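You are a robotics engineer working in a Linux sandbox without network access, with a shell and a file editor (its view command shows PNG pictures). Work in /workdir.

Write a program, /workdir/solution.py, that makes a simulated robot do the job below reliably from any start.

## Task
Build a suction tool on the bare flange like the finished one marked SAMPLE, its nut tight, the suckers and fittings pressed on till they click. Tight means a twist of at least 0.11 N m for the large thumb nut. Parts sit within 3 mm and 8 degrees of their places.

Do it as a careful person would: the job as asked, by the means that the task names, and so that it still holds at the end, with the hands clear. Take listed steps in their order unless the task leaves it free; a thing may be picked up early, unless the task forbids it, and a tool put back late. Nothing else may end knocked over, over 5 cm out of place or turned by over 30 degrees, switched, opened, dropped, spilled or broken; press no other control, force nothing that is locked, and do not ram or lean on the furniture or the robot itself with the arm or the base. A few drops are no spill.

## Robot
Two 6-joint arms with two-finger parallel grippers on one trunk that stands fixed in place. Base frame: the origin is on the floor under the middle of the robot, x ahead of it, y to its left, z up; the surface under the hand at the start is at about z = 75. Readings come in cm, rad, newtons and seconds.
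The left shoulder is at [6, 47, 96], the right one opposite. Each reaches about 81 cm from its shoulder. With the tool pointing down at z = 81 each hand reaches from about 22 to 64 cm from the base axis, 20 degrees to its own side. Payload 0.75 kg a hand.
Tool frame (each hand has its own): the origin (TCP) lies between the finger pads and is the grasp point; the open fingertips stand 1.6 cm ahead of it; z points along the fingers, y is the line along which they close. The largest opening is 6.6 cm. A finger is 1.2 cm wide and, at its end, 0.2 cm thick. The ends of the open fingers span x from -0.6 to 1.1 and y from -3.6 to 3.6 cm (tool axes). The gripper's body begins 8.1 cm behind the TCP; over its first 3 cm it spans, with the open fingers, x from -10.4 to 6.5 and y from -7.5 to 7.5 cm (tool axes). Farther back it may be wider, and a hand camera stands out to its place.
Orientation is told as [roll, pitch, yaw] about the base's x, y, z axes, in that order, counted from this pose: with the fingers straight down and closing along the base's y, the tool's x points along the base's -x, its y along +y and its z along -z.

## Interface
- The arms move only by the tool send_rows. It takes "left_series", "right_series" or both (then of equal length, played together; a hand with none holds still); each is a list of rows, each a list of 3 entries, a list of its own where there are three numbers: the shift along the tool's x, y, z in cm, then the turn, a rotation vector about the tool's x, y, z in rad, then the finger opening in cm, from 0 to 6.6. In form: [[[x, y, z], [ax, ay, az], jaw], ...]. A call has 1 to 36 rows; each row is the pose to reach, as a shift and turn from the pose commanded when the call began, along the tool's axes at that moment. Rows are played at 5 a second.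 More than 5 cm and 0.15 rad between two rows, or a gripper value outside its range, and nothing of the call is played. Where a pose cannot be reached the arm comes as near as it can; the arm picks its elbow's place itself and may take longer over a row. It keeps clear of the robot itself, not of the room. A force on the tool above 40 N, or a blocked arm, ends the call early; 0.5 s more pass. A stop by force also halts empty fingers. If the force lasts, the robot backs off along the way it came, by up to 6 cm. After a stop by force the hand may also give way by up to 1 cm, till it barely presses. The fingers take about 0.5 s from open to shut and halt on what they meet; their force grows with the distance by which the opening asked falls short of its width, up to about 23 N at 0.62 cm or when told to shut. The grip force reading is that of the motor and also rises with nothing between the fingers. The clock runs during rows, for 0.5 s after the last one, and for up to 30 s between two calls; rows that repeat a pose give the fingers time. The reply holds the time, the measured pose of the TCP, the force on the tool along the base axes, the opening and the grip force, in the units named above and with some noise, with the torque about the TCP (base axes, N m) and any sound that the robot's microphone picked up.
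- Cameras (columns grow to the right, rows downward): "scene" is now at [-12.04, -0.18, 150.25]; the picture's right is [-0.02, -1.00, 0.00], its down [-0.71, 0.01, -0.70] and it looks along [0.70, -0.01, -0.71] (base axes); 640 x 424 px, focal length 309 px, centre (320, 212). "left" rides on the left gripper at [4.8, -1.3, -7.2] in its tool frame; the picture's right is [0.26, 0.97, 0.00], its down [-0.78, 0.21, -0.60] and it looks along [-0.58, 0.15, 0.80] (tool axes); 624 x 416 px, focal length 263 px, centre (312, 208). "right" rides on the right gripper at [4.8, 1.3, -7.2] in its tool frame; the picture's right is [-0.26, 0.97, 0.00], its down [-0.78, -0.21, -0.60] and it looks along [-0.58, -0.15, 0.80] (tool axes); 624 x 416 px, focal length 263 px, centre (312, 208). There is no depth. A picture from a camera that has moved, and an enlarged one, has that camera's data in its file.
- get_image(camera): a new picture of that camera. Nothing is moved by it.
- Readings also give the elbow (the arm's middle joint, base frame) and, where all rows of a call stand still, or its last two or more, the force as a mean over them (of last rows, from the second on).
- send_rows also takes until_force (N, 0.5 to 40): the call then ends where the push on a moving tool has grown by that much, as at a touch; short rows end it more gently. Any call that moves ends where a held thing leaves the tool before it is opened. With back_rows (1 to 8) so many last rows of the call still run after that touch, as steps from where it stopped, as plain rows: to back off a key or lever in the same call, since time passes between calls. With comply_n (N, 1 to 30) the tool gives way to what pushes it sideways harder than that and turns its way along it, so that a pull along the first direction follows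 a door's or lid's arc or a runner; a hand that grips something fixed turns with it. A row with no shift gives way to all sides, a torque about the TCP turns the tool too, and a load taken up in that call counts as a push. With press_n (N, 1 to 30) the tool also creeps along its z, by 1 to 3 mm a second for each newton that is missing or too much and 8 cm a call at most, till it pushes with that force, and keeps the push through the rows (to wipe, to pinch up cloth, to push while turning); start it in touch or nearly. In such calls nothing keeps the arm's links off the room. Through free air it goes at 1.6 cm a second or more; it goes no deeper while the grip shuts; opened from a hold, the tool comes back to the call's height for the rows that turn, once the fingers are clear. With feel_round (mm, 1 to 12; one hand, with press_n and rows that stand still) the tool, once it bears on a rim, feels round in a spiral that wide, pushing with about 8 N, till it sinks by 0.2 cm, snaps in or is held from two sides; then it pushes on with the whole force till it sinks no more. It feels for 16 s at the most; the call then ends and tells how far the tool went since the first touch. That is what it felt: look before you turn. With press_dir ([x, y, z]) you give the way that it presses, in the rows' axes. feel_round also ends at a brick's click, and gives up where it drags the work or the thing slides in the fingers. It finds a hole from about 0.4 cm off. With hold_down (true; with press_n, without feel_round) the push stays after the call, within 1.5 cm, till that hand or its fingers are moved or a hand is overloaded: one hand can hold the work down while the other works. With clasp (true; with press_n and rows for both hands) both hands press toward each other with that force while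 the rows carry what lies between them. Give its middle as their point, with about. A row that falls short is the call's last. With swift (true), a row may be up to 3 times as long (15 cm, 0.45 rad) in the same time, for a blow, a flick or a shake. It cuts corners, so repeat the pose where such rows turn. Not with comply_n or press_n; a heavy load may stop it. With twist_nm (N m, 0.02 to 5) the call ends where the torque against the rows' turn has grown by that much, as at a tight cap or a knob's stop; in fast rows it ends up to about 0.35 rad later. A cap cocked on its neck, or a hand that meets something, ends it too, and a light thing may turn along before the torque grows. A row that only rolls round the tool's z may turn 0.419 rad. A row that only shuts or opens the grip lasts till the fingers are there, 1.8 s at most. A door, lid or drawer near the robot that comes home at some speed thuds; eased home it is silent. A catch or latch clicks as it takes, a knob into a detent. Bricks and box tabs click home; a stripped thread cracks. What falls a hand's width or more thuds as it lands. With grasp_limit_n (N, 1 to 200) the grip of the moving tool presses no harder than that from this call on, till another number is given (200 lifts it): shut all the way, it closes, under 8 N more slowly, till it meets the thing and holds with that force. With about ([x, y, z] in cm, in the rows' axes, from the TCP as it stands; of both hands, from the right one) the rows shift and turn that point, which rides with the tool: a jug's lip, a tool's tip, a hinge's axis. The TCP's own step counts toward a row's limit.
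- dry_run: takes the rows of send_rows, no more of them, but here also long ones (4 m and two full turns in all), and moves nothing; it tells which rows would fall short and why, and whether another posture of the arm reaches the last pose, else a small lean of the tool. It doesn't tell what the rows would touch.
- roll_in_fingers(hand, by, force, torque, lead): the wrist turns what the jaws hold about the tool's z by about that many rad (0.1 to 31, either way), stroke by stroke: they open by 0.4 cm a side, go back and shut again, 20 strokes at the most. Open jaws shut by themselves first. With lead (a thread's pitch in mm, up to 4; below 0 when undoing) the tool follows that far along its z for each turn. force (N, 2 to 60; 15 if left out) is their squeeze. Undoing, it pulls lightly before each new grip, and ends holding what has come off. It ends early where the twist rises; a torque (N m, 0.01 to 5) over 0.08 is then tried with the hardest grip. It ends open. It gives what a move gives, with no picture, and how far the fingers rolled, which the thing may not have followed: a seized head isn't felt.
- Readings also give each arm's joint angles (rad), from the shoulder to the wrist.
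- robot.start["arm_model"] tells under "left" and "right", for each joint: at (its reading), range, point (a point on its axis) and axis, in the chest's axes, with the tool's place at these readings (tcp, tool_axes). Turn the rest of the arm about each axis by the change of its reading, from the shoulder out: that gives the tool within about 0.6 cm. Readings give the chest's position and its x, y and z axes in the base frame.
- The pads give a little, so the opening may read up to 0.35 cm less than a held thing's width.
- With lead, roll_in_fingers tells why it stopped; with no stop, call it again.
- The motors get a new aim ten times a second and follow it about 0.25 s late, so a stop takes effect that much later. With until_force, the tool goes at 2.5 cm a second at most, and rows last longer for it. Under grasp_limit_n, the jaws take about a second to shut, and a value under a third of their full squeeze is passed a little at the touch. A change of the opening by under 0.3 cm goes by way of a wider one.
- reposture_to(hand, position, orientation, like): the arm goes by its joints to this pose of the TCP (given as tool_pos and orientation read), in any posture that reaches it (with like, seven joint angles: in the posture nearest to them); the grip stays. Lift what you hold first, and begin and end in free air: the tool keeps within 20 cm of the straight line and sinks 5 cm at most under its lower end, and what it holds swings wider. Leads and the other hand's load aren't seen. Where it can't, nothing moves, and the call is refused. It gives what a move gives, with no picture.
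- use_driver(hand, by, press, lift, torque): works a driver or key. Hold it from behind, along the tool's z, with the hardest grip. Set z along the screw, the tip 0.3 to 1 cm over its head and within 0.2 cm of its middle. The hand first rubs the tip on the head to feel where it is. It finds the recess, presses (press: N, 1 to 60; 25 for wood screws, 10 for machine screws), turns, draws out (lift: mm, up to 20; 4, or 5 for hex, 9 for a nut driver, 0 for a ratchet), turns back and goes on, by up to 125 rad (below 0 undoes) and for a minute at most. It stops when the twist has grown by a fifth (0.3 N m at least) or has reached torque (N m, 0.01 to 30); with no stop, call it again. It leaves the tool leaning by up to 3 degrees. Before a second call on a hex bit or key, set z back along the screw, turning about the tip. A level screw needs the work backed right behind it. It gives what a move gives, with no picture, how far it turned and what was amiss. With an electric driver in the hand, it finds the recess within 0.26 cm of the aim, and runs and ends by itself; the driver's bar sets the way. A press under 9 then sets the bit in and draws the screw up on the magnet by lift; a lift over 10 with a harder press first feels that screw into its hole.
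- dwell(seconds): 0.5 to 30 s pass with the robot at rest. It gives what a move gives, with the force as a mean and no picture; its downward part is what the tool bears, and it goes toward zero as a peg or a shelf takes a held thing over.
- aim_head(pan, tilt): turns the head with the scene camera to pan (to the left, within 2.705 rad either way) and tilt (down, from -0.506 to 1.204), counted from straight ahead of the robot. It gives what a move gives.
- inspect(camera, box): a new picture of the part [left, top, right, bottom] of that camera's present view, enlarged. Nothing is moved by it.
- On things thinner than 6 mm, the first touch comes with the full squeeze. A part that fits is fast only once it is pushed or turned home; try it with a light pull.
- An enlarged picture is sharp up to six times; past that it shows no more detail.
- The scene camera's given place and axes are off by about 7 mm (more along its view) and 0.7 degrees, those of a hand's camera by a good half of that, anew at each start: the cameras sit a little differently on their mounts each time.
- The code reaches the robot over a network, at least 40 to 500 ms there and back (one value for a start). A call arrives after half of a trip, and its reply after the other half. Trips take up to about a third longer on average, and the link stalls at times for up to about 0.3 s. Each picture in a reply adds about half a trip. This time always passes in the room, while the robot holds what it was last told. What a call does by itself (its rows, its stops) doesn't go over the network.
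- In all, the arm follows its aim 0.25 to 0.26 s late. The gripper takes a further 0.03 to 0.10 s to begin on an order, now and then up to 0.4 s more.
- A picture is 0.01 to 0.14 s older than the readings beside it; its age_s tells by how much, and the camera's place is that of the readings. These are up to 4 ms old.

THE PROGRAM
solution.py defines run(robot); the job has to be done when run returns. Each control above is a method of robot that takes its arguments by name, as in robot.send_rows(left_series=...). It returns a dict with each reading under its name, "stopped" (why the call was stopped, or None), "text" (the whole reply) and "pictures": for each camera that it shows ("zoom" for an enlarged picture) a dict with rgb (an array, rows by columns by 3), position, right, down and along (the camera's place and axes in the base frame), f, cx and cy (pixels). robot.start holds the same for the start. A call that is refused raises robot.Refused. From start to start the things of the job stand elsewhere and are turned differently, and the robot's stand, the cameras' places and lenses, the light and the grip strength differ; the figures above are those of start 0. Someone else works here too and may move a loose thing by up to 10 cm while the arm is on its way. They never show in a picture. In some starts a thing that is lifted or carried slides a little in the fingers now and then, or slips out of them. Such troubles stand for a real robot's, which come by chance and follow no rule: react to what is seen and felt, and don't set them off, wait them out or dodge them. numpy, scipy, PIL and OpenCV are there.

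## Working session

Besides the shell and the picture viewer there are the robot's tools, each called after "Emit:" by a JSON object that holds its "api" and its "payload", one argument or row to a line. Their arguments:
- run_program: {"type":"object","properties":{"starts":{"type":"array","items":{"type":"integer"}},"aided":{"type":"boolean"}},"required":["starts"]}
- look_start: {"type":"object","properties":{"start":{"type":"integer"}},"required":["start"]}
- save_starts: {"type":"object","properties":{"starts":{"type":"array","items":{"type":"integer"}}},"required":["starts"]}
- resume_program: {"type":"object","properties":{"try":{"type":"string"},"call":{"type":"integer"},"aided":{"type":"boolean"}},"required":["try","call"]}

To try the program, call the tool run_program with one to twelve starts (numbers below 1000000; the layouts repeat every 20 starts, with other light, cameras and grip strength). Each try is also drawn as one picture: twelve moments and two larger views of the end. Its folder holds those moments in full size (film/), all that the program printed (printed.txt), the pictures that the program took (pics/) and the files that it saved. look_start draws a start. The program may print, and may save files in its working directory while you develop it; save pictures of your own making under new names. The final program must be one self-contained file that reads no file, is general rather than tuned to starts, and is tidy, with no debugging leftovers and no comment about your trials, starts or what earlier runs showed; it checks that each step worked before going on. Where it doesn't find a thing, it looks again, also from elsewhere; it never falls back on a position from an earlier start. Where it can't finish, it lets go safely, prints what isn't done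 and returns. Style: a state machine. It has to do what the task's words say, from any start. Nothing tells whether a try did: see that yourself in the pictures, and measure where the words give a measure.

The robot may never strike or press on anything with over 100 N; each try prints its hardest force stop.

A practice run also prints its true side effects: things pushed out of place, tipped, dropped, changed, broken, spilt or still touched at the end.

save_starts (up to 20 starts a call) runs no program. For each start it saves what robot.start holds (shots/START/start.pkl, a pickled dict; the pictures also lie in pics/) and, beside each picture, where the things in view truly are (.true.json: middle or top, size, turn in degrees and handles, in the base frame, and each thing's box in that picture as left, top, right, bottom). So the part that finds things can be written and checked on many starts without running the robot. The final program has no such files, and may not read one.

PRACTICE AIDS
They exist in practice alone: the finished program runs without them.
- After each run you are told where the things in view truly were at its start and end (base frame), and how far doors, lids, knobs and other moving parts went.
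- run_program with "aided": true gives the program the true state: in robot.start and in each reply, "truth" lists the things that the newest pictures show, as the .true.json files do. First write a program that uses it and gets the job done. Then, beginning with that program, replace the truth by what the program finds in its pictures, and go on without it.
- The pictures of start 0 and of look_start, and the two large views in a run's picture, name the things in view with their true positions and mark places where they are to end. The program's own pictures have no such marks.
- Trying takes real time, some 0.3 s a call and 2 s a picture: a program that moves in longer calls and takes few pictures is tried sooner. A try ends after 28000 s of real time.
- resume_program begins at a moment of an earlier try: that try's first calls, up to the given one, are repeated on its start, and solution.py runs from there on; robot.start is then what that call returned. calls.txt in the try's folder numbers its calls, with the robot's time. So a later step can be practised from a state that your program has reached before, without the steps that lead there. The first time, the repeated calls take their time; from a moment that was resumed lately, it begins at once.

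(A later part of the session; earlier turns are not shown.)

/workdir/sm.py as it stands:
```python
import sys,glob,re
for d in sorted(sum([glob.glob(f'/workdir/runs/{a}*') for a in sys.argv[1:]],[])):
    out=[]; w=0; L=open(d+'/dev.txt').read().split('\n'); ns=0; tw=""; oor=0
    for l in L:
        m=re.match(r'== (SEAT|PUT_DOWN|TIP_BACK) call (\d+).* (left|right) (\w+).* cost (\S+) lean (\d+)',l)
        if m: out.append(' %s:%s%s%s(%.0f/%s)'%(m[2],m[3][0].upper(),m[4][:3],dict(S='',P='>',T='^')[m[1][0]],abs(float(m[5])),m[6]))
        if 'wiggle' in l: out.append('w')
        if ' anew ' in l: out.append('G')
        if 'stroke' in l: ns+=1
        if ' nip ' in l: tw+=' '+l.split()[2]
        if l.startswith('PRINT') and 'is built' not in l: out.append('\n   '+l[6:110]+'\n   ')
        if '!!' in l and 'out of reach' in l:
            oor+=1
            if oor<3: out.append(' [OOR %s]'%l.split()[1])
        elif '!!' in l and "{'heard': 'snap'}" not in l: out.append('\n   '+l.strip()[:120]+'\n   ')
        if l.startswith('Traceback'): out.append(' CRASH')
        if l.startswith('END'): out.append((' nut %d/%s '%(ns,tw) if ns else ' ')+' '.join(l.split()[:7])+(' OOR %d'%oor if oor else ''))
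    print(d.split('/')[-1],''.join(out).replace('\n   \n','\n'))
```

```bash
cd /workdir; python3 sm.py 026
```

```text
026_start920001 
   !! 39 {'stopped': "stopped in row 9 (left hand): the force on the tool changed by as much as was asked; the commanded po
   39 PLAN: stopped in row 9 (left hand): the force on the tool changed by as much as was asked; the comman
   !! 64 {'heard': 'thud'}
   70 DROP TRUE whi [58.2, -7.6] z75.0 tilt90 yaw-167.0
   83 examined PLAN [57.95 -7.92] t90 [0.67 0.67 0.58] TRUE whi [58.2, -7.6] z75.0 tilt90 yaw-167.0
    83:Rwhi^(9/15)
   102 examined PLAN [57.54 -6.58] t90 [0.69 0.68 0.68] TRUE whi [57.8, -6.3] z75.0 tilt90 yaw168.0
   102 PLAN: no hand can move the white cross arm 
   116 examined PLAN [57.56 -6.57] t90 [0.69 0.69 0.68] TRUE whi [57.8, -6.3] z75.0 tilt90 yaw168.0
   116 PLAN: no hand can move the white cross arm 
   130 examined PLAN [57.77 -5.39] t90 [0.71 0.68 0.68] TRUE whi [57.8, -6.3] z75.0 tilt90 yaw168.0
   130 PLAN: no hand can move the white cross arm 
   144 examined PLAN [57.52 -6.64] t90 [0.69 0.68 0.68] TRUE whi [57.8, -6.3] z75.0 tilt90 yaw168.0
   144 PLAN: no hand can move the white cross arm 
   158 examined PLAN [57.54 -6.57] t90 [0.7  0.69 0.64] TRUE whi [57.8, -6.3] z75.0 tilt90 yaw168.0
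   158 PLAN: no hand can move the white cross arm 
   172 examined PLAN [57.55 -6.59] t90 [0.68 0.68 0.66] TRUE whi [57.8, -6.3] z75.0 tilt90 yaw168.0
   172 PLAN: no hand can move the white cross arm 
   186 examined PLAN [57.56 -6.58] t90 [0.69 0.68 0.62] TRUE whi [57.8, -6.3] z75.0 tilt90 yaw168.0
   186 PLAN: no hand can move the white cross arm 
   200 examined PLAN [57.79 -5.4 ] t90 [0.72 0.68 0.68] TRUE whi [57.8, -6.3] z75.0 tilt90 yaw168.0
   200 PLAN: no hand can move the white cross arm 
   214 examined PLAN [57.76 -5.4 ] t90 [0.72 0.69 0.69] TRUE whi [57.8, -6.3] z75.0 tilt90 yaw168.0
   214 PLAN: no hand can move the white cross arm 
   228 examined PLAN [57.55 -6.59] t90 [0.7  0.68 0.68] TRUE whi [57.8, -6.3] z75.0 tilt90 yaw168.0
   228 PLAN: no hand can move the white cross arm 
   242 examined PLAN [57.75 -5.4 ] t90 [0.7  0.68 0.68] TRUE whi [57.8, -6.3] z75.0 tilt90 yaw168.0
   242 PLAN: no hand can move the white cross arm 
   256 examined PLAN [57.52 -6.58] t90 [0.68 0.68 0.63] TRUE whi [57.8, -6.3] z75.0 tilt90 yaw168.0
   256 PLAN: no hand can move the white cross arm 
   270 examined PLAN [57.57 -6.58] t90 [0.68 0.68 0.67] TRUE whi [57.8, -6.3] z75.0 tilt90 yaw168.0
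   270 PLAN: no hand can move the white cross arm 
   284 examined PLAN [57.77 -5.41] t90 [0.71 0.67 0.67] TRUE whi [57.8, -6.3] z75.0 tilt90 yaw168.0
   284 PLAN: no hand can move the white cross arm 
   298 examined PLAN [57.56 -6.56] t90 [0.67 0.67 0.58] TRUE whi [57.8, -6.3] z75.0 tilt90 yaw168.0
   298 PLAN: no hand can move the white cross arm 
   312 examined PLAN [57.54 -6.56] t90 [0.68 0.68 0.61] TRUE whi [57.8, -6.3] z75.0 tilt90 yaw168.0
   312 PLAN: no hand can move the white cross arm 
   326 examined PLAN [57.55 -6.58] t90 [0.67 0.67 0.62] TRUE whi [57.8, -6.3] z75.0 tilt90 yaw168.0
   326 PLAN: no hand can move the white cross arm 
   340 examined PLAN [57.53 -6.58] t90 [0.69 0.68 0.68] TRUE whi [57.8, -6.3] z75.0 tilt90 yaw168.0
   340 PLAN: no hand can move the white cross arm 
   354 examined PLAN [57.57 -6.57] t90 [0.68 0.68 0.66] TRUE whi [57.8, -6.3] z75.0 tilt90 yaw168.0
   354 PLAN: no hand can move the white cross arm 
   368 examined PLAN [57.56 -6.57] t90 [0.67 0.67 0.63] TRUE whi [57.8, -6.3] z75.0 tilt90 yaw168.0
   368 PLAN: no hand can move the white cross arm 
   382 examined PLAN [57.53 -6.58] t90 [0.69 0.68 0.61] TRUE whi [57.8, -6.3] z75.0 tilt90 yaw168.0
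   382 PLAN: no hand can move the white cross arm 
   396 examined PLAN [57.57 -6.57] t90 [0.68 0.68 0.65] TRUE whi [57.8, -6.3] z75.0 tilt90 yaw168.0
   396 PLAN: no hand can move the white cross arm 
   410 examined PLAN [57.55 -6.57] t90 [0.69 0.69 0.61] TRUE whi [57.8, -6.3] z75.0 tilt90 yaw168.0
   410 PLAN: no hand can move the white cross arm 
   420 Not done: hose fitting in AIR IN, silencer in VENT, red collar on the post, black cross arm on the p
    END call 420 t 909.9 real 761
026_start920004 
   54 DROP TRUE bla [31.2, 30.4] z75.0 tilt90 yaw-109.0
   83 DROP TRUE whi [35.7, -23.6] z75.0 tilt0 yaw18.0
   92 LOST ARM
   92 Not done: hose fitting in AIR IN, silencer in VENT, red collar on the post, black cross arm on the po
    END call 92 t 160.3 real 172
026_start930002  45:Lwhi>(0/1) 62:Lfla>(0/0)
   84 DROP hose fitting (74.6, 90, np.float64(5.9))
   84 SEAT: dropped 
   114 examined PLAN [23.38  2.82] t90 [0.65 0.64 0.64] TRUE hos [24.9, 2.3] z74.6 tilt90 yaw-89.0
   124 PICK: the fingers have missed the hose fitting 
   140 examined PLAN [23.37  2.83] t90 [0.64 0.64 0.63] TRUE hos [24.9, 2.3] z74.6 tilt90 yaw-89.0
   149 PICK: the fingers have missed the hose fitting 
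   165 examined PLAN [23.36  2.82] t90 [0.64 0.64 0.63] TRUE hos [24.9, 2.3] z74.6 tilt90 yaw-89.0
    176:Rhos>(0/17)
   187 examined PLAN [ 27.91 -12.2 ] t90 [0.69 0.69 0.69] TRUE hos [29.8, -13.2] z74.6 tilt90 yaw-89.0
    197:Rhos(6/45)w 223:Lsil(0/1)
   253 DROP red collar (76.6, 0, np.float64(-1.2))
   253 SEAT: dropped 
    299:Rthu>(0/6) 316:Rfla>(0/7)
   329 examined SURVEY [32.24  7.47] t90 [0.02 0.02 0.01] TRUE red [31.2, -1.9] z76.6 tilt0 yaw-9.0
   361 examined PLAN [29.32 -0.81] t0 [0.87 0.87 0.82] TRUE red [31.2, -1.9] z76.6 tilt0 yaw-9.0
    371:Lred(1/15)
   406 DROP black cross arm (75.0, 90, np.float64(3.5))
   406 SEAT: dropped 
   436 examined PLAN [21.73 -7.15] t90 [0.7  0.66 0.66] TRUE bla [23.6, -8.3] z75.0 tilt90 yaw92.0
   436 PLAN: no hand can move the black cross arm 
   450 examined PLAN [21.72 -7.15] t90 [0.7  0.66 0.66] TRUE bla [23.6, -8.3] z75.0 tilt90 yaw92.0
   450 PLAN: no hand can move the black cross arm 
   464 examined PLAN [21.73 -7.16] t90 [0.71 0.67 0.67] TRUE bla [23.6, -8.3] z75.0 tilt90 yaw92.0
   464 PLAN: no hand can move the black cross arm 
   478 examined PLAN [21.75 -7.13] t90 [0.7  0.67 0.67] TRUE bla [23.6, -8.3] z75.0 tilt90 yaw92.0
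   478 PLAN: no hand can move the black cross arm 
   492 examined PLAN [21.73 -7.13] t90 [0.68 0.66 0.66] TRUE bla [23.6, -8.3] z75.0 tilt90 yaw92.0
   492 PLAN: no hand can move the black cross arm 
   506 examined PLAN [21.73 -7.15] t90 [0.71 0.67 0.67] TRUE bla [23.6, -8.3] z75.0 tilt90 yaw92.0
   506 PLAN: no hand can move the black cross arm 
   520 examined PLAN [21.73 -7.14] t90 [0.7  0.67 0.66] TRUE bla [23.6, -8.3] z75.0 tilt90 yaw92.0
   520 PLAN: no hand can move the black cross arm 
   521 Not done: black cross arm on the post, white cross arm on the post, thumb nut on the stud, first suc
    END call 521 t 953.4 real 886
026_start930005  45:Lfla>(0/14)
   67 DROP hose fitting (76.6, 0, np.float64(-0.4))
   67 SEAT: dropped 
   97 examined SURVEY [45.32  0.55] t0 [0.36 0.33 0.3 ] TRUE hos [42.2, 1.5] z76.6 tilt0 yaw133.0
   130 examined PLAN [44.1   0.56] t0 [0.86 0.85 0.85] TRUE hos [42.2, 1.5] z76.6 tilt0 yaw133.0
    141:Rhos(1/15) 164:Lsil(0/7) 188:Rred(1/8) 215:Lbla(1/1)
   255 DROP white cross arm (74.1, 144, np.float64(0.0))
   255 SEAT: dropped 
    [OOR 282] [OOR 284]
   285 examined PLAN [ 20.97 -42.81] t132 [0.48 0.47 0.33] TRUE whi [42.8, 0.1] z74.1 tilt144 yaw-150.0
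   285 PLAN: no hand can move the white cross arm 
   299 examined PLAN [ 20.89 -42.81] t132 [0.49 0.48 0.33] TRUE whi [42.8, 0.1] z74.1 tilt144 yaw-150.0
   299 PLAN: no hand can move the white cross arm 
   313 examined PLAN [ 21.33 -43.52] t132 [0.48 0.48 0.37] TRUE whi [42.8, 0.1] z74.1 tilt144 yaw-150.0
   313 PLAN: no hand can move the white cross arm 
   327 examined PLAN [ 20.89 -42.73] t132 [0.52 0.51 0.33] TRUE whi [42.8, 0.1] z74.1 tilt144 yaw-150.0
   327 PLAN: no hand can move the white cross arm 
   341 examined PLAN [ 20.95 -42.93] t132 [0.47 0.46 0.42] TRUE whi [42.8, 0.1] z74.1 tilt144 yaw-150.0
   341 PLAN: no hand can move the white cross arm 
   355 examined PLAN [ 20.89 -42.92] t132 [0.47 0.46 0.4 ] TRUE whi [42.8, 0.1] z74.1 tilt144 yaw-150.0
   355 PLAN: no hand can move the white cross arm 
   369 examined PLAN [ 20.95 -43.26] t132 [0.49 0.49 0.36] TRUE whi [42.8, 0.1] z74.1 tilt144 yaw-150.0
   369 PLAN: no hand can move the white cross arm 
   370 Not done: white cross arm on the post, thumb nut on the stud, first sucker on the black arm, second 
    END call 370 t 685.5 real 635 OOR 14
026_start930008  44:Rwhi>(0/1) 61:Rsuc>(0/8) 78:Rfla>(0/15) 96:Lhos(0/0)
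   125 DROP silencer (74.6, 95, np.float64(4.0))
   125 SEAT: dropped 
   155 examined PLAN [25.53  2.76] t90 [0.55 0.54 0.54] TRUE sil [26.0, 2.1] z74.6 tilt95 yaw49.0
    165:Rsil>(0/4)
   176 examined PLAN [29.11 -9.4 ] t90 [0.65 0.6  0.6 ] TRUE sil [29.5, -9.8] z74.6 tilt95 yaw36.0
    186:Rsil(4/48)
   !! 212 {'heard': 'thud, thud'}
   214 DROP red collar (-0.6, 90, np.float64(70.6))
   214 SEAT: dropped 
   264 examined SURVEY [30.42  3.99] t105 [0.61 0.6  0.54] 
   298 examined PLAN [30.88 -3.21] t83 [0.57 0.56 0.56] 
   305 PICK: the fingers have missed the red collar 
   341 examined SURVEY [33.93  8.05] t106 [0.59 0.57 0.54] 
   375 examined SURVEY [30.73 -1.49] t105 [0.55 0.53 0.53] 
   408 examined SURVEY [30.94  5.54] t105 [0.61 0.57 0.55] 
   441 examined SURVEY [32.2   8.24] t75 [0.56 0.53 0.52] 
   474 examined SURVEY [30.37  0.94] t76 [0.62 0.57 0.55] 
   508 examined SURVEY [33.07 -4.14] t105 [0.57 0.56 0.53] 
   542 examined PLAN [30.97 -2.21] t106 [0.56 0.54 0.52] 
   546 PICK: the red collar is not where it was seen 0.35/159 0.34/163
   581 examined SURVEY [34.89 -4.34] t75 [0.61 0.61 0.6 ] 
   590 Not done: red collar on the post, black cross arm on the post, white cross arm on the post, thumb nu
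    END call 590 t 1511.2 real 1613
026_start930009 
   39 examined PLAN [ 28.9  -14.37] t0 [0.74 0.56 0.56] TRUE whi [29.3, -14.1] z75.0 tilt0 yaw-63.0
    48:Rsuc>(0/2) 66:Lfla>(0/0)
   87 DROP hose fitting (76.6, 0, np.float64(-1.7))
   87 SEAT: dropped 
    122:Lfla>(0/0) 139:Lfla>(0/1)
   151 examined SURVEY [38.77  0.02] t0 [0.2  0.17 0.16] TRUE hos [34.5, 0.4] z76.6 tilt0 yaw66.0
   185 examined PLAN [ 28.9  -14.36] t0 [0.74 0.65 0.63] TRUE whi [29.3, -14.1] z75.0 tilt0 yaw-63.0
   190 examined PLAN [34.45  0.11] t0 [0.71 0.71 0.53] TRUE hos [34.5, 0.4] z76.6 tilt0 yaw66.0
    199:Lhos(1/2) 229:Rsil(1/1)w
   265 DROP red collar (76.6, 0, np.float64(-1.9))
   265 SEAT: dropped 
   314 examined PLAN [ 28.89 -14.37] t0 [0.75 0.66 0.62] TRUE whi [29.3, -14.1] z75.0 tilt0 yaw-63.0
   318 examined PLAN [27.61 -1.38] t0 [0.86 0.83 0.29] TRUE red [27.8, -1.1] z76.6 tilt0 yaw170.0
    327:Rred(1/7)
   362 DROP black cross arm (75.0, 90, np.float64(3.6))
   362 SEAT: dropped 
   401 examined PLAN [34.26 -7.69] t90 [0.64 0.62 0.62] TRUE bla [34.7, -7.5] z75.0 tilt90 yaw-167.0
    401:Rbla^(11/8)
   429 examined PLAN [ 28.81 -14.37] t0 [0.76 0.56 0.55] TRUE whi [29.2, -14.2] z75.0 tilt0 yaw-62.0
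   434 examined SURVEY [15.66  8.1 ] t116 [0.1  0.08 0.07] TRUE bla [35.3, -6.1] z75.0 tilt90 yaw-145.0
   450 examined PLAN [ 28.83 -14.37] t0 [0.76 0.54 0.54] TRUE whi [29.2, -14.2] z75.0 tilt0 yaw-62.0
   454 examined PLAN [34.95 -6.37] t90 [0.71 0.71 0.7 ] TRUE bla [35.3, -6.1] z75.0 tilt90 yaw-145.0
    454:Rbla^(8/8)
   484 examined PLAN [31.34 -4.23] t123 [0.73 0.52 0.5 ] TRUE bla [32.1, -5.8] z75.0 tilt56 yaw-166.0
   484 PLAN: no hand can move the black cross arm 
   509 examined PLAN [31.33 -4.25] t123 [0.74 0.51 0.46] TRUE bla [32.1, -5.8] z75.0 tilt56 yaw-166.0
   509 PLAN: no hand can move the black cross arm 
   534 examined PLAN [31.36 -4.24] t123 [0.74 0.47 0.42] TRUE bla [32.1, -5.8] z75.0 tilt56 yaw-166.0
   534 PLAN: no hand can move the black cross arm 
   559 examined PLAN [31.35 -4.23] t123 [0.74 0.52 0.47] TRUE bla [32.1, -5.8] z75.0 tilt56 yaw-166.0
   559 PLAN: no hand can move the black cross arm 
   560 Not done: black cross arm on the post, white cross arm on the post, thumb nut on the stud, first suc
    END call 560 t 1366.3 real 1156
```

```bash
cd /workdir && ls && wc src/* && cat src/f_planning.py
```

```text
__pycache__
build.sh
core.py
core_v1.py
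dbg.py
dev.py
dev.txt
ed.py
exp1.py
exp2.py
exp3.py
lay.py
lg.sh
lib0.py
m1.py
m2.py
m3.py
m4.py
m5.py
m6.py
mont.py
off.py
pic.py
pic2.py
pics
rec.py
resume.py
resume.txt
runs
scen.py
sheet.py
shots
sm.py
solution.py
src
src_v1
src_v2
start0
stub.py
t1.py
t10.py
t11.py
t12.py
t13.py
t14.py
t15.py
t16.py
t17.py
t18.py
t19.py
t2.py
t20.py
t21.py
t22.py
t23.py
t24.py
t25.py
t3.py
t4.py
t5.py
t6.py
t7.py
t8.py
t9.py
tab.py
tags.py
tr.py
v
vis0.py
  136   459  3644 src/a_geometry.py
  320  1802 14245 src/b_shapes.py
  196  1165  9915 src/c_vision.py
  181  1172 10311 src/d_survey.py
  332  1909 16873 src/e_hand.py
  250  1618 13797 src/f_planning.py
  619  2898 28928 src/g_job.py
 2034 11023 97713 total
# ---------------------------------------------------------------- planning

class Relief:
    """How high things stand over each cell of the bench, grown sideways by several margins."""

    MARGINS = (0.0, 0.2, 0.4, 0.8, 1.6)

    def __init__(self, bodies=(), heights=None):
        if heights is None:
            heights = np.zeros((round((FAR - NEAR) / CELL), round(2 * SIDE / CELL)), np.float32)
        solids = [apply(frame, corners) for shape, frame in bodies for corners in shape.solids]
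        for corners in sorted(solids, key=lambda corners: corners[:, 2].max()):
            cv2.fillConvexPoly(heights, cv2.convexHull(self.cells(corners)), corners[:, 2].max() - BENCH)
        self.layers = np.dstack([cv2.dilate(heights, disc(margin / CELL)) for margin in self.MARGINS])
        self.layers[self.layers == 0] = -np.inf

    @staticmethod
    def cells(points):
        return np.int32(([SIDE, FAR] - points[..., 1::-1]) / CELL)

    def overlap(self, points):
        """For each set of points and each margin, how far the points would have to rise to be clear."""
        cells = self.cells(points).clip(0, np.array(self.layers.shape[1::-1]) - 1)
        return (self.layers[cells[..., 1], cells[..., 0]] - np.float32(points[..., 2:] - BENCH)).max(-2)

    def crowding(self, points, costs, steep=0.0):
        """For each set of points, the cost of the narrowest margin that it breaks; more beside something steep."""
        overlap = self.overlap(points)
        return np.where(overlap > -0.5 * np.array(self.MARGINS), costs * (1 + steep * (overlap > 1)), 0).max(-1)


class Bench:
    """What is known about the things on the bench, and how far the tool is built."""

    SEARCH_ORDER = (BLACK_ARM, WHITE_ARM, COLLAR, SUCKER, HOSE_FITTING, SILENCER, NUT)
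    ROBOT = (ROBOT_DECK, pose([0.8, 0, 0.8]))  # with the distance that the arms keep from it

    def __init__(self):
        self.flange, self.sample, self.loose = None, None, []
        self.done, self.tight = [], False
        self.clutter = Relief()
        self.flange_was = None  # its pose before the last survey
        self.mirages = []       # parts that a closer look did not bear out

    @property
    def next_steps(self):
        left = [step for step in STEPS if step not in self.done]
        return [step for step in left if step.kind is left[0].kind]

    @property
    def missing(self):
        """The kind of thing that is needed next but hasn't been found."""
        if self.flange is None:
            return FLANGE
        return next((step.kind for step in self.next_steps if not self.parts(step.kind)), None)

    def parts(self, kind):
        return [thing for thing in self.loose if thing.kind is kind]

    def bodies(self, without=None):
        things = [thing for thing in (self.flange, *self.loose) if thing not in (None, without)]
        return [(thing.shape, thing.frame) for thing in things] + [(SAMPLE, self.sample)] * (self.sample is not None)

    def relief(self, without=None):
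        return Relief(self.bodies(without) + [self.ROBOT])

    def take_stock(self, survey):
        """Looks in the survey for whatever isn't known yet."""
        for body in self.bodies():
            survey.note(*body)
        if self.sample is None:
            self.sample = survey.find_sample()
        if self.flange is None:
            self.flange = survey.find_flange(self.flange_kind, assembly(self.done, self.tight), self.flange_was)
        for kind in self.SEARCH_ORDER:
            missing = sum(step.kind is kind and step not in self.done for step in STEPS) - len(self.parts(kind))
            if missing > 0:
                self.loose += survey.find_parts(kind, missing, [one.middle for one in self.mirages if one.kind is kind])

    def gap_to_plate(self, point):
        """How far a point lies beside the flange's plate, seen from above; less than zero over it."""
        return (abs(apply(inv(self.flange.frame), point)[:2]) - PLATE[0]).max()

    def rests_near(self, kind, place, yaw):
        """Poses in which a part may rest at a place, on the bench or on the flange, each with its spread."""
        gap = self.gap_to_plate(place)
        for frames, turn in kind.ways_to_rest(place, yaw):
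            for frame in frames:
                yield shifted(frame, PLATE_TOP * (gap < 0) * UP), np.array([0.7, 0.7, 0.06, 0.004, 0.004, turn])
                if abs(gap) < kind.face[0]:
                    yield shifted(frame, UP), np.array([0.7, 0.7, 0.6, 0.15, 0.15, max(turn, 0.12)])

    def search_flange(self, picture):
        """Looks for the missing part on the flange's plate and close around it."""
        kind, fits = self.missing, []
        picture.blockers.append((self.flange.shape, self.flange.frame))
        for place in apply(self.flange.frame, grid(*PLATE[0] + 1, 2.6)):
            for yaw in [0] if kind.round else np.arange(8) * np.pi / 8:
                fits += [fit([picture], kind.shape, frame, spread, pose(apply(frame, kind.middle)), 1)
                         for frame, spread in self.rests_near(kind, place, yaw) if kind.round or tilt(frame) < 0.5]
        for found in sorted(fits, key=lambda one: -one.matched * one.share):
            thing = Thing(kind, kind.shape, found.frame, True)
            if found.share > 0.5 and all(norm(thing.middle - other.middle) > 1.2 for other in self.mirages):
                self.loose.append(thing)
                return

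    def best_rest(self, thing, pictures):
        """The pose of a part that matches two pictures best, after the share of its edges that match."""
        rests = [(thing.frame, np.array([0.5, 0.5, 0.06, 0.004, 0.004, 0.06])),
                 *self.rests_near(thing.kind, thing.middle, bearing(thing.frame[:3, 0]))]
        options = []
        for frame, spread in rests:
            first = fit(pictures[:1], thing.shape, frame, spread)
            second = fit(pictures[1:], thing.shape, first.frame, np.maximum(spread / 3, [0, 0, 0.06, 0, 0, 0]))
            share = (first.matched + second.matched) / max(first.seen + second.seen, 60)
            options.append((share - 0.5 * spread[3], second.frame))
        return max(options, key=lambda option: option[0])

    @property
    def flange_kind(self):
        return FLANGE_WITH_NUT if self.tight else FLANGE

    def rebuild(self):
        self.flange.kind, self.flange.shape = self.flange_kind, assembly(self.done, self.tight)

    def free_spots(self, thing, work_place, count):
        """Poses with room for the thing and the fingers, far apart and as near to both arms as can be."""
        room = grid(*thing.shape.corners[:, :2].max(0) + ([1.6, 1.6] if thing.kind.round else [0.8, 1.8]), 1.5)
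        spots = grid(13, 24, 1.0) + [39, 0, BENCH]
        relief = Relief(self.bodies(thing) + [(assembly(STEPS), work_place), self.ROBOT])
        for yaw in [0] if thing.kind.round else np.arange(8) * np.pi / 8:
            points = spots[:, None] + room @ rot(-yaw * UP)
            costs = (relief.crowding(points, (np.inf, 4, 3, 2, 1)) + self.clutter.crowding(points, (30, 4, 3, 2, 1))
                     + 0.4 * norm(spots[:, :2] - [33, 0]))
            for _ in range(count):
                if np.isfinite(costs.min()):
                    spot = spots[costs.argmin()]
                    costs[norm(spots - spot) < 6] = np.inf
                    yield on_bench(spot, yaw)

    def work_place(self, hands, hemmed):
        """Where to build: upright under both hands, and away from parts that the flange now hems in.

        Gives the flange's pose there (None to leave it where it is) and the parts that are in the way.
        """
        here = levelled(self.flange.frame)
        frames = np.array([here] + [on_bench(spot, bearing(here[:3, 0]) + turn) for turn in (0, 0.4, -0.4)
                                    for spot in np.mgrid[28:49:1.0, -14:15:1.0].reshape(2, -1).T])
        moving = np.arange(len(frames)) > 0
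        near, far = np.sort([norm(frames[:, :2, 3] - hand.shoulder[:2]) for hand in hands], 0)
        plate = apply_each(frames, grid(*PLATE[0], 1.8))
        costs = (100 * (near > np.where(moving, 56.0, 57.3)) + np.interp(far, [53, 58, 61, 72], [0, 1.5, 8, 14])
                 + 7 * ramp(frames[:, 0, 3], 35, 25) ** 2
                 + moving * ((12 if self.done else 2.5) + 0.03 * norm(frames[:, :3, 3] - here[:3, 3])
                             + norm(frames[:, :3, 0] - here[:3, 0]) + self.clutter.crowding(plate, (30, 9, 6, 3, 1))))
        pins = np.array([(rot(drift * UP) @ step.seat[:3, 3])[:2] for step in STEPS if step.carrier for drift in (0, -0.3)])
        blocking = []
        for thing in self.loose:
            points = apply_each(np.linalg.inv(frames), apply(thing.frame, np.vstack(thing.shape.points)[::7]))[..., :2]
            gap = norm((abs(points) - PLATE[0]).clip(min=0)).min(1)
            blocks = moving & (gap < 1.3)
            if thing.kind in (NUT, SUCKER, WHITE_ARM):
                blocks |= norm(points[:, :, None] - pins).min((1, 2)) < np.where(moving, 3.2, 2.3)
            blocking.append(blocks)
            costs += np.where(blocks, 4, 0.4 * moving * ramp(gap, 2.5, 1.3)) + 60 * (thing in hemmed) * ramp(gap, 5, 3)
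        best = costs.argmin()
        return frames[best] if best else None, [thing for thing, blocks in zip(self.loose, blocking) if blocks[best]]


@dataclass
class Transfer:
    """How a thing gets from one pose to another."""

    cost: float
    thing: Thing
    hand: Hand
    grasp: np.ndarray   # the tool in the thing's frame
    start: np.ndarray
    end: np.ndarray
    step: Step = None   # the step that it does, unless it only puts the thing down


class Planner:
    """Chooses the hand and the grasp for one thing. A thing that is held keeps those of its transfer."""

    DETOUR = 6.0  # the cost of putting the thing down and picking it up again

    def __init__(self, bench, hands, thing, holding=None):
        self.bench, self.thing, self.kind = bench, thing, thing.kind
        self.hands = [holding.hand] if holding else hands
        self.grasps = holding.grasp[None] if holding else self.kind.grasps
        self.relief = bench.relief(thing)
        self.at_start = np.zeros((1, 1, 1)) if holding else self.costs(thing.frame, PICK_SPARE)

    def costs(self, frame, spare, facing=None):
        """What it costs to hold the thing at this frame, by hand, symmetry and grasp."""
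        tools = frame @ self.kind.symmetries[:, None] @ self.grasps
        costs = np.array([hand.strain(tools) for hand in self.hands]) + (tools[..., 2, 1] / 0.15) ** 2
        costs[:, abs(tools[..., 2, 1]) > 0.4] = np.inf
        usable = np.isfinite(costs).any(0)
        points = apply_each(tools[usable], gripper_points(self.kind.width + spare))
        lowest = points[..., 2].min(1, initial=np.inf) - apply(frame, self.thing.shape.corners)[:, 2].min()
        costs[:, usable] += (self.relief.crowding(points, (np.inf, 7, 3.5, 1.0, 0.2), steep=2)
                             + self.bench.clutter.crowding(points, (5, 3, 2, 1, 0.3)) + 20 * ramp(lowest, 0.15, -0.3))
        if facing is not None:
            off_middle = norm(apply_each(self.grasps, FINGERTIP[None])[:, 0, :2])
            costs += 0.1 * tools[..., :2, 0] @ (facing - frame[:3, 3])[:2] + 20 * ramp(off_middle, 0.7, 4)
        return costs

    def link(self, at_start, start, at_end, end, step=None):
        total = at_start.min(1) + at_end.min(1)
        hand, grasp = np.unravel_index(total.argmin(), total.shape)
        first, last = (self.kind.symmetries[costs[hand, :, grasp].argmin()] for costs in (at_start, at_end))
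        return Transfer(total.min(), self.thing, self.hands[hand], self.grasps[grasp], start @ first, end @ last, step)

    def to_frame(self, frame):
        return self.link(self.at_start, self.thing.frame, self.costs(frame, RELEASE_SPARE), frame)

    def in_place(self, step):
        """Takes hold of a part that is already on its way into its seat."""
        costs = self.costs(self.thing.frame, PICK_SPARE, self.bench.flange.position).clip(max=1e3)
        return self.link(costs, self.thing.frame, costs, self.thing.frame, step)

    def to_tip_back(self):
        """A stroke of the shut fingers against the raised edge of a fallen cross arm, from the side of its pins."""
        middle, pins = levelled(self.thing.frame), level(bearing(self.thing.frame[:3, 2]))
        start, end = (shifted(middle, 1.2 * UP + aside * pins) for aside in (3.0, -1.2))
        return self.link(self.costs(start, -self.kind.width), start, self.costs(end, -self.kind.width), end)

    def to_seat(self, step, flange, start=None):
        seat = flange @ step.seat
        origin = (self.at_start, self.thing.frame) if start is None else (self.costs(start, PICK_SPARE), start)
        return self.link(*origin, self.costs(seat, RELEASE_SPARE, flange[:3, 3]), seat, step)

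    def to_free_spot(self, hands, flange):
        """Puts the thing where it is out of the way and easy to take to its seat, standing if that can be."""
        step = next(step for step in STEPS if step.kind is self.kind and step not in self.bench.done)
        onward, options = Planner(self.bench, hands, self.thing), []
        for spot in self.bench.free_spots(self.thing, flange, 4):
            frames = [spot]
            if tilt(self.thing.frame) > 0.5:
                frames += [self.kind.resting(spot[:3, 3], yaw, ON_SIDE) for yaw in np.arange(6) * np.pi / 3]
            for frame in frames:
                options.append(self.to_frame(frame))
                options[-1].cost += self.DETOUR + min(onward.to_seat(step, flange, frame).cost, 30 + 10 * tilt(frame))
        if not options:
            raise Setback(f"there is no room for the {self.kind.name}")
        return min(options, key=lambda transfer: transfer.cost)
```

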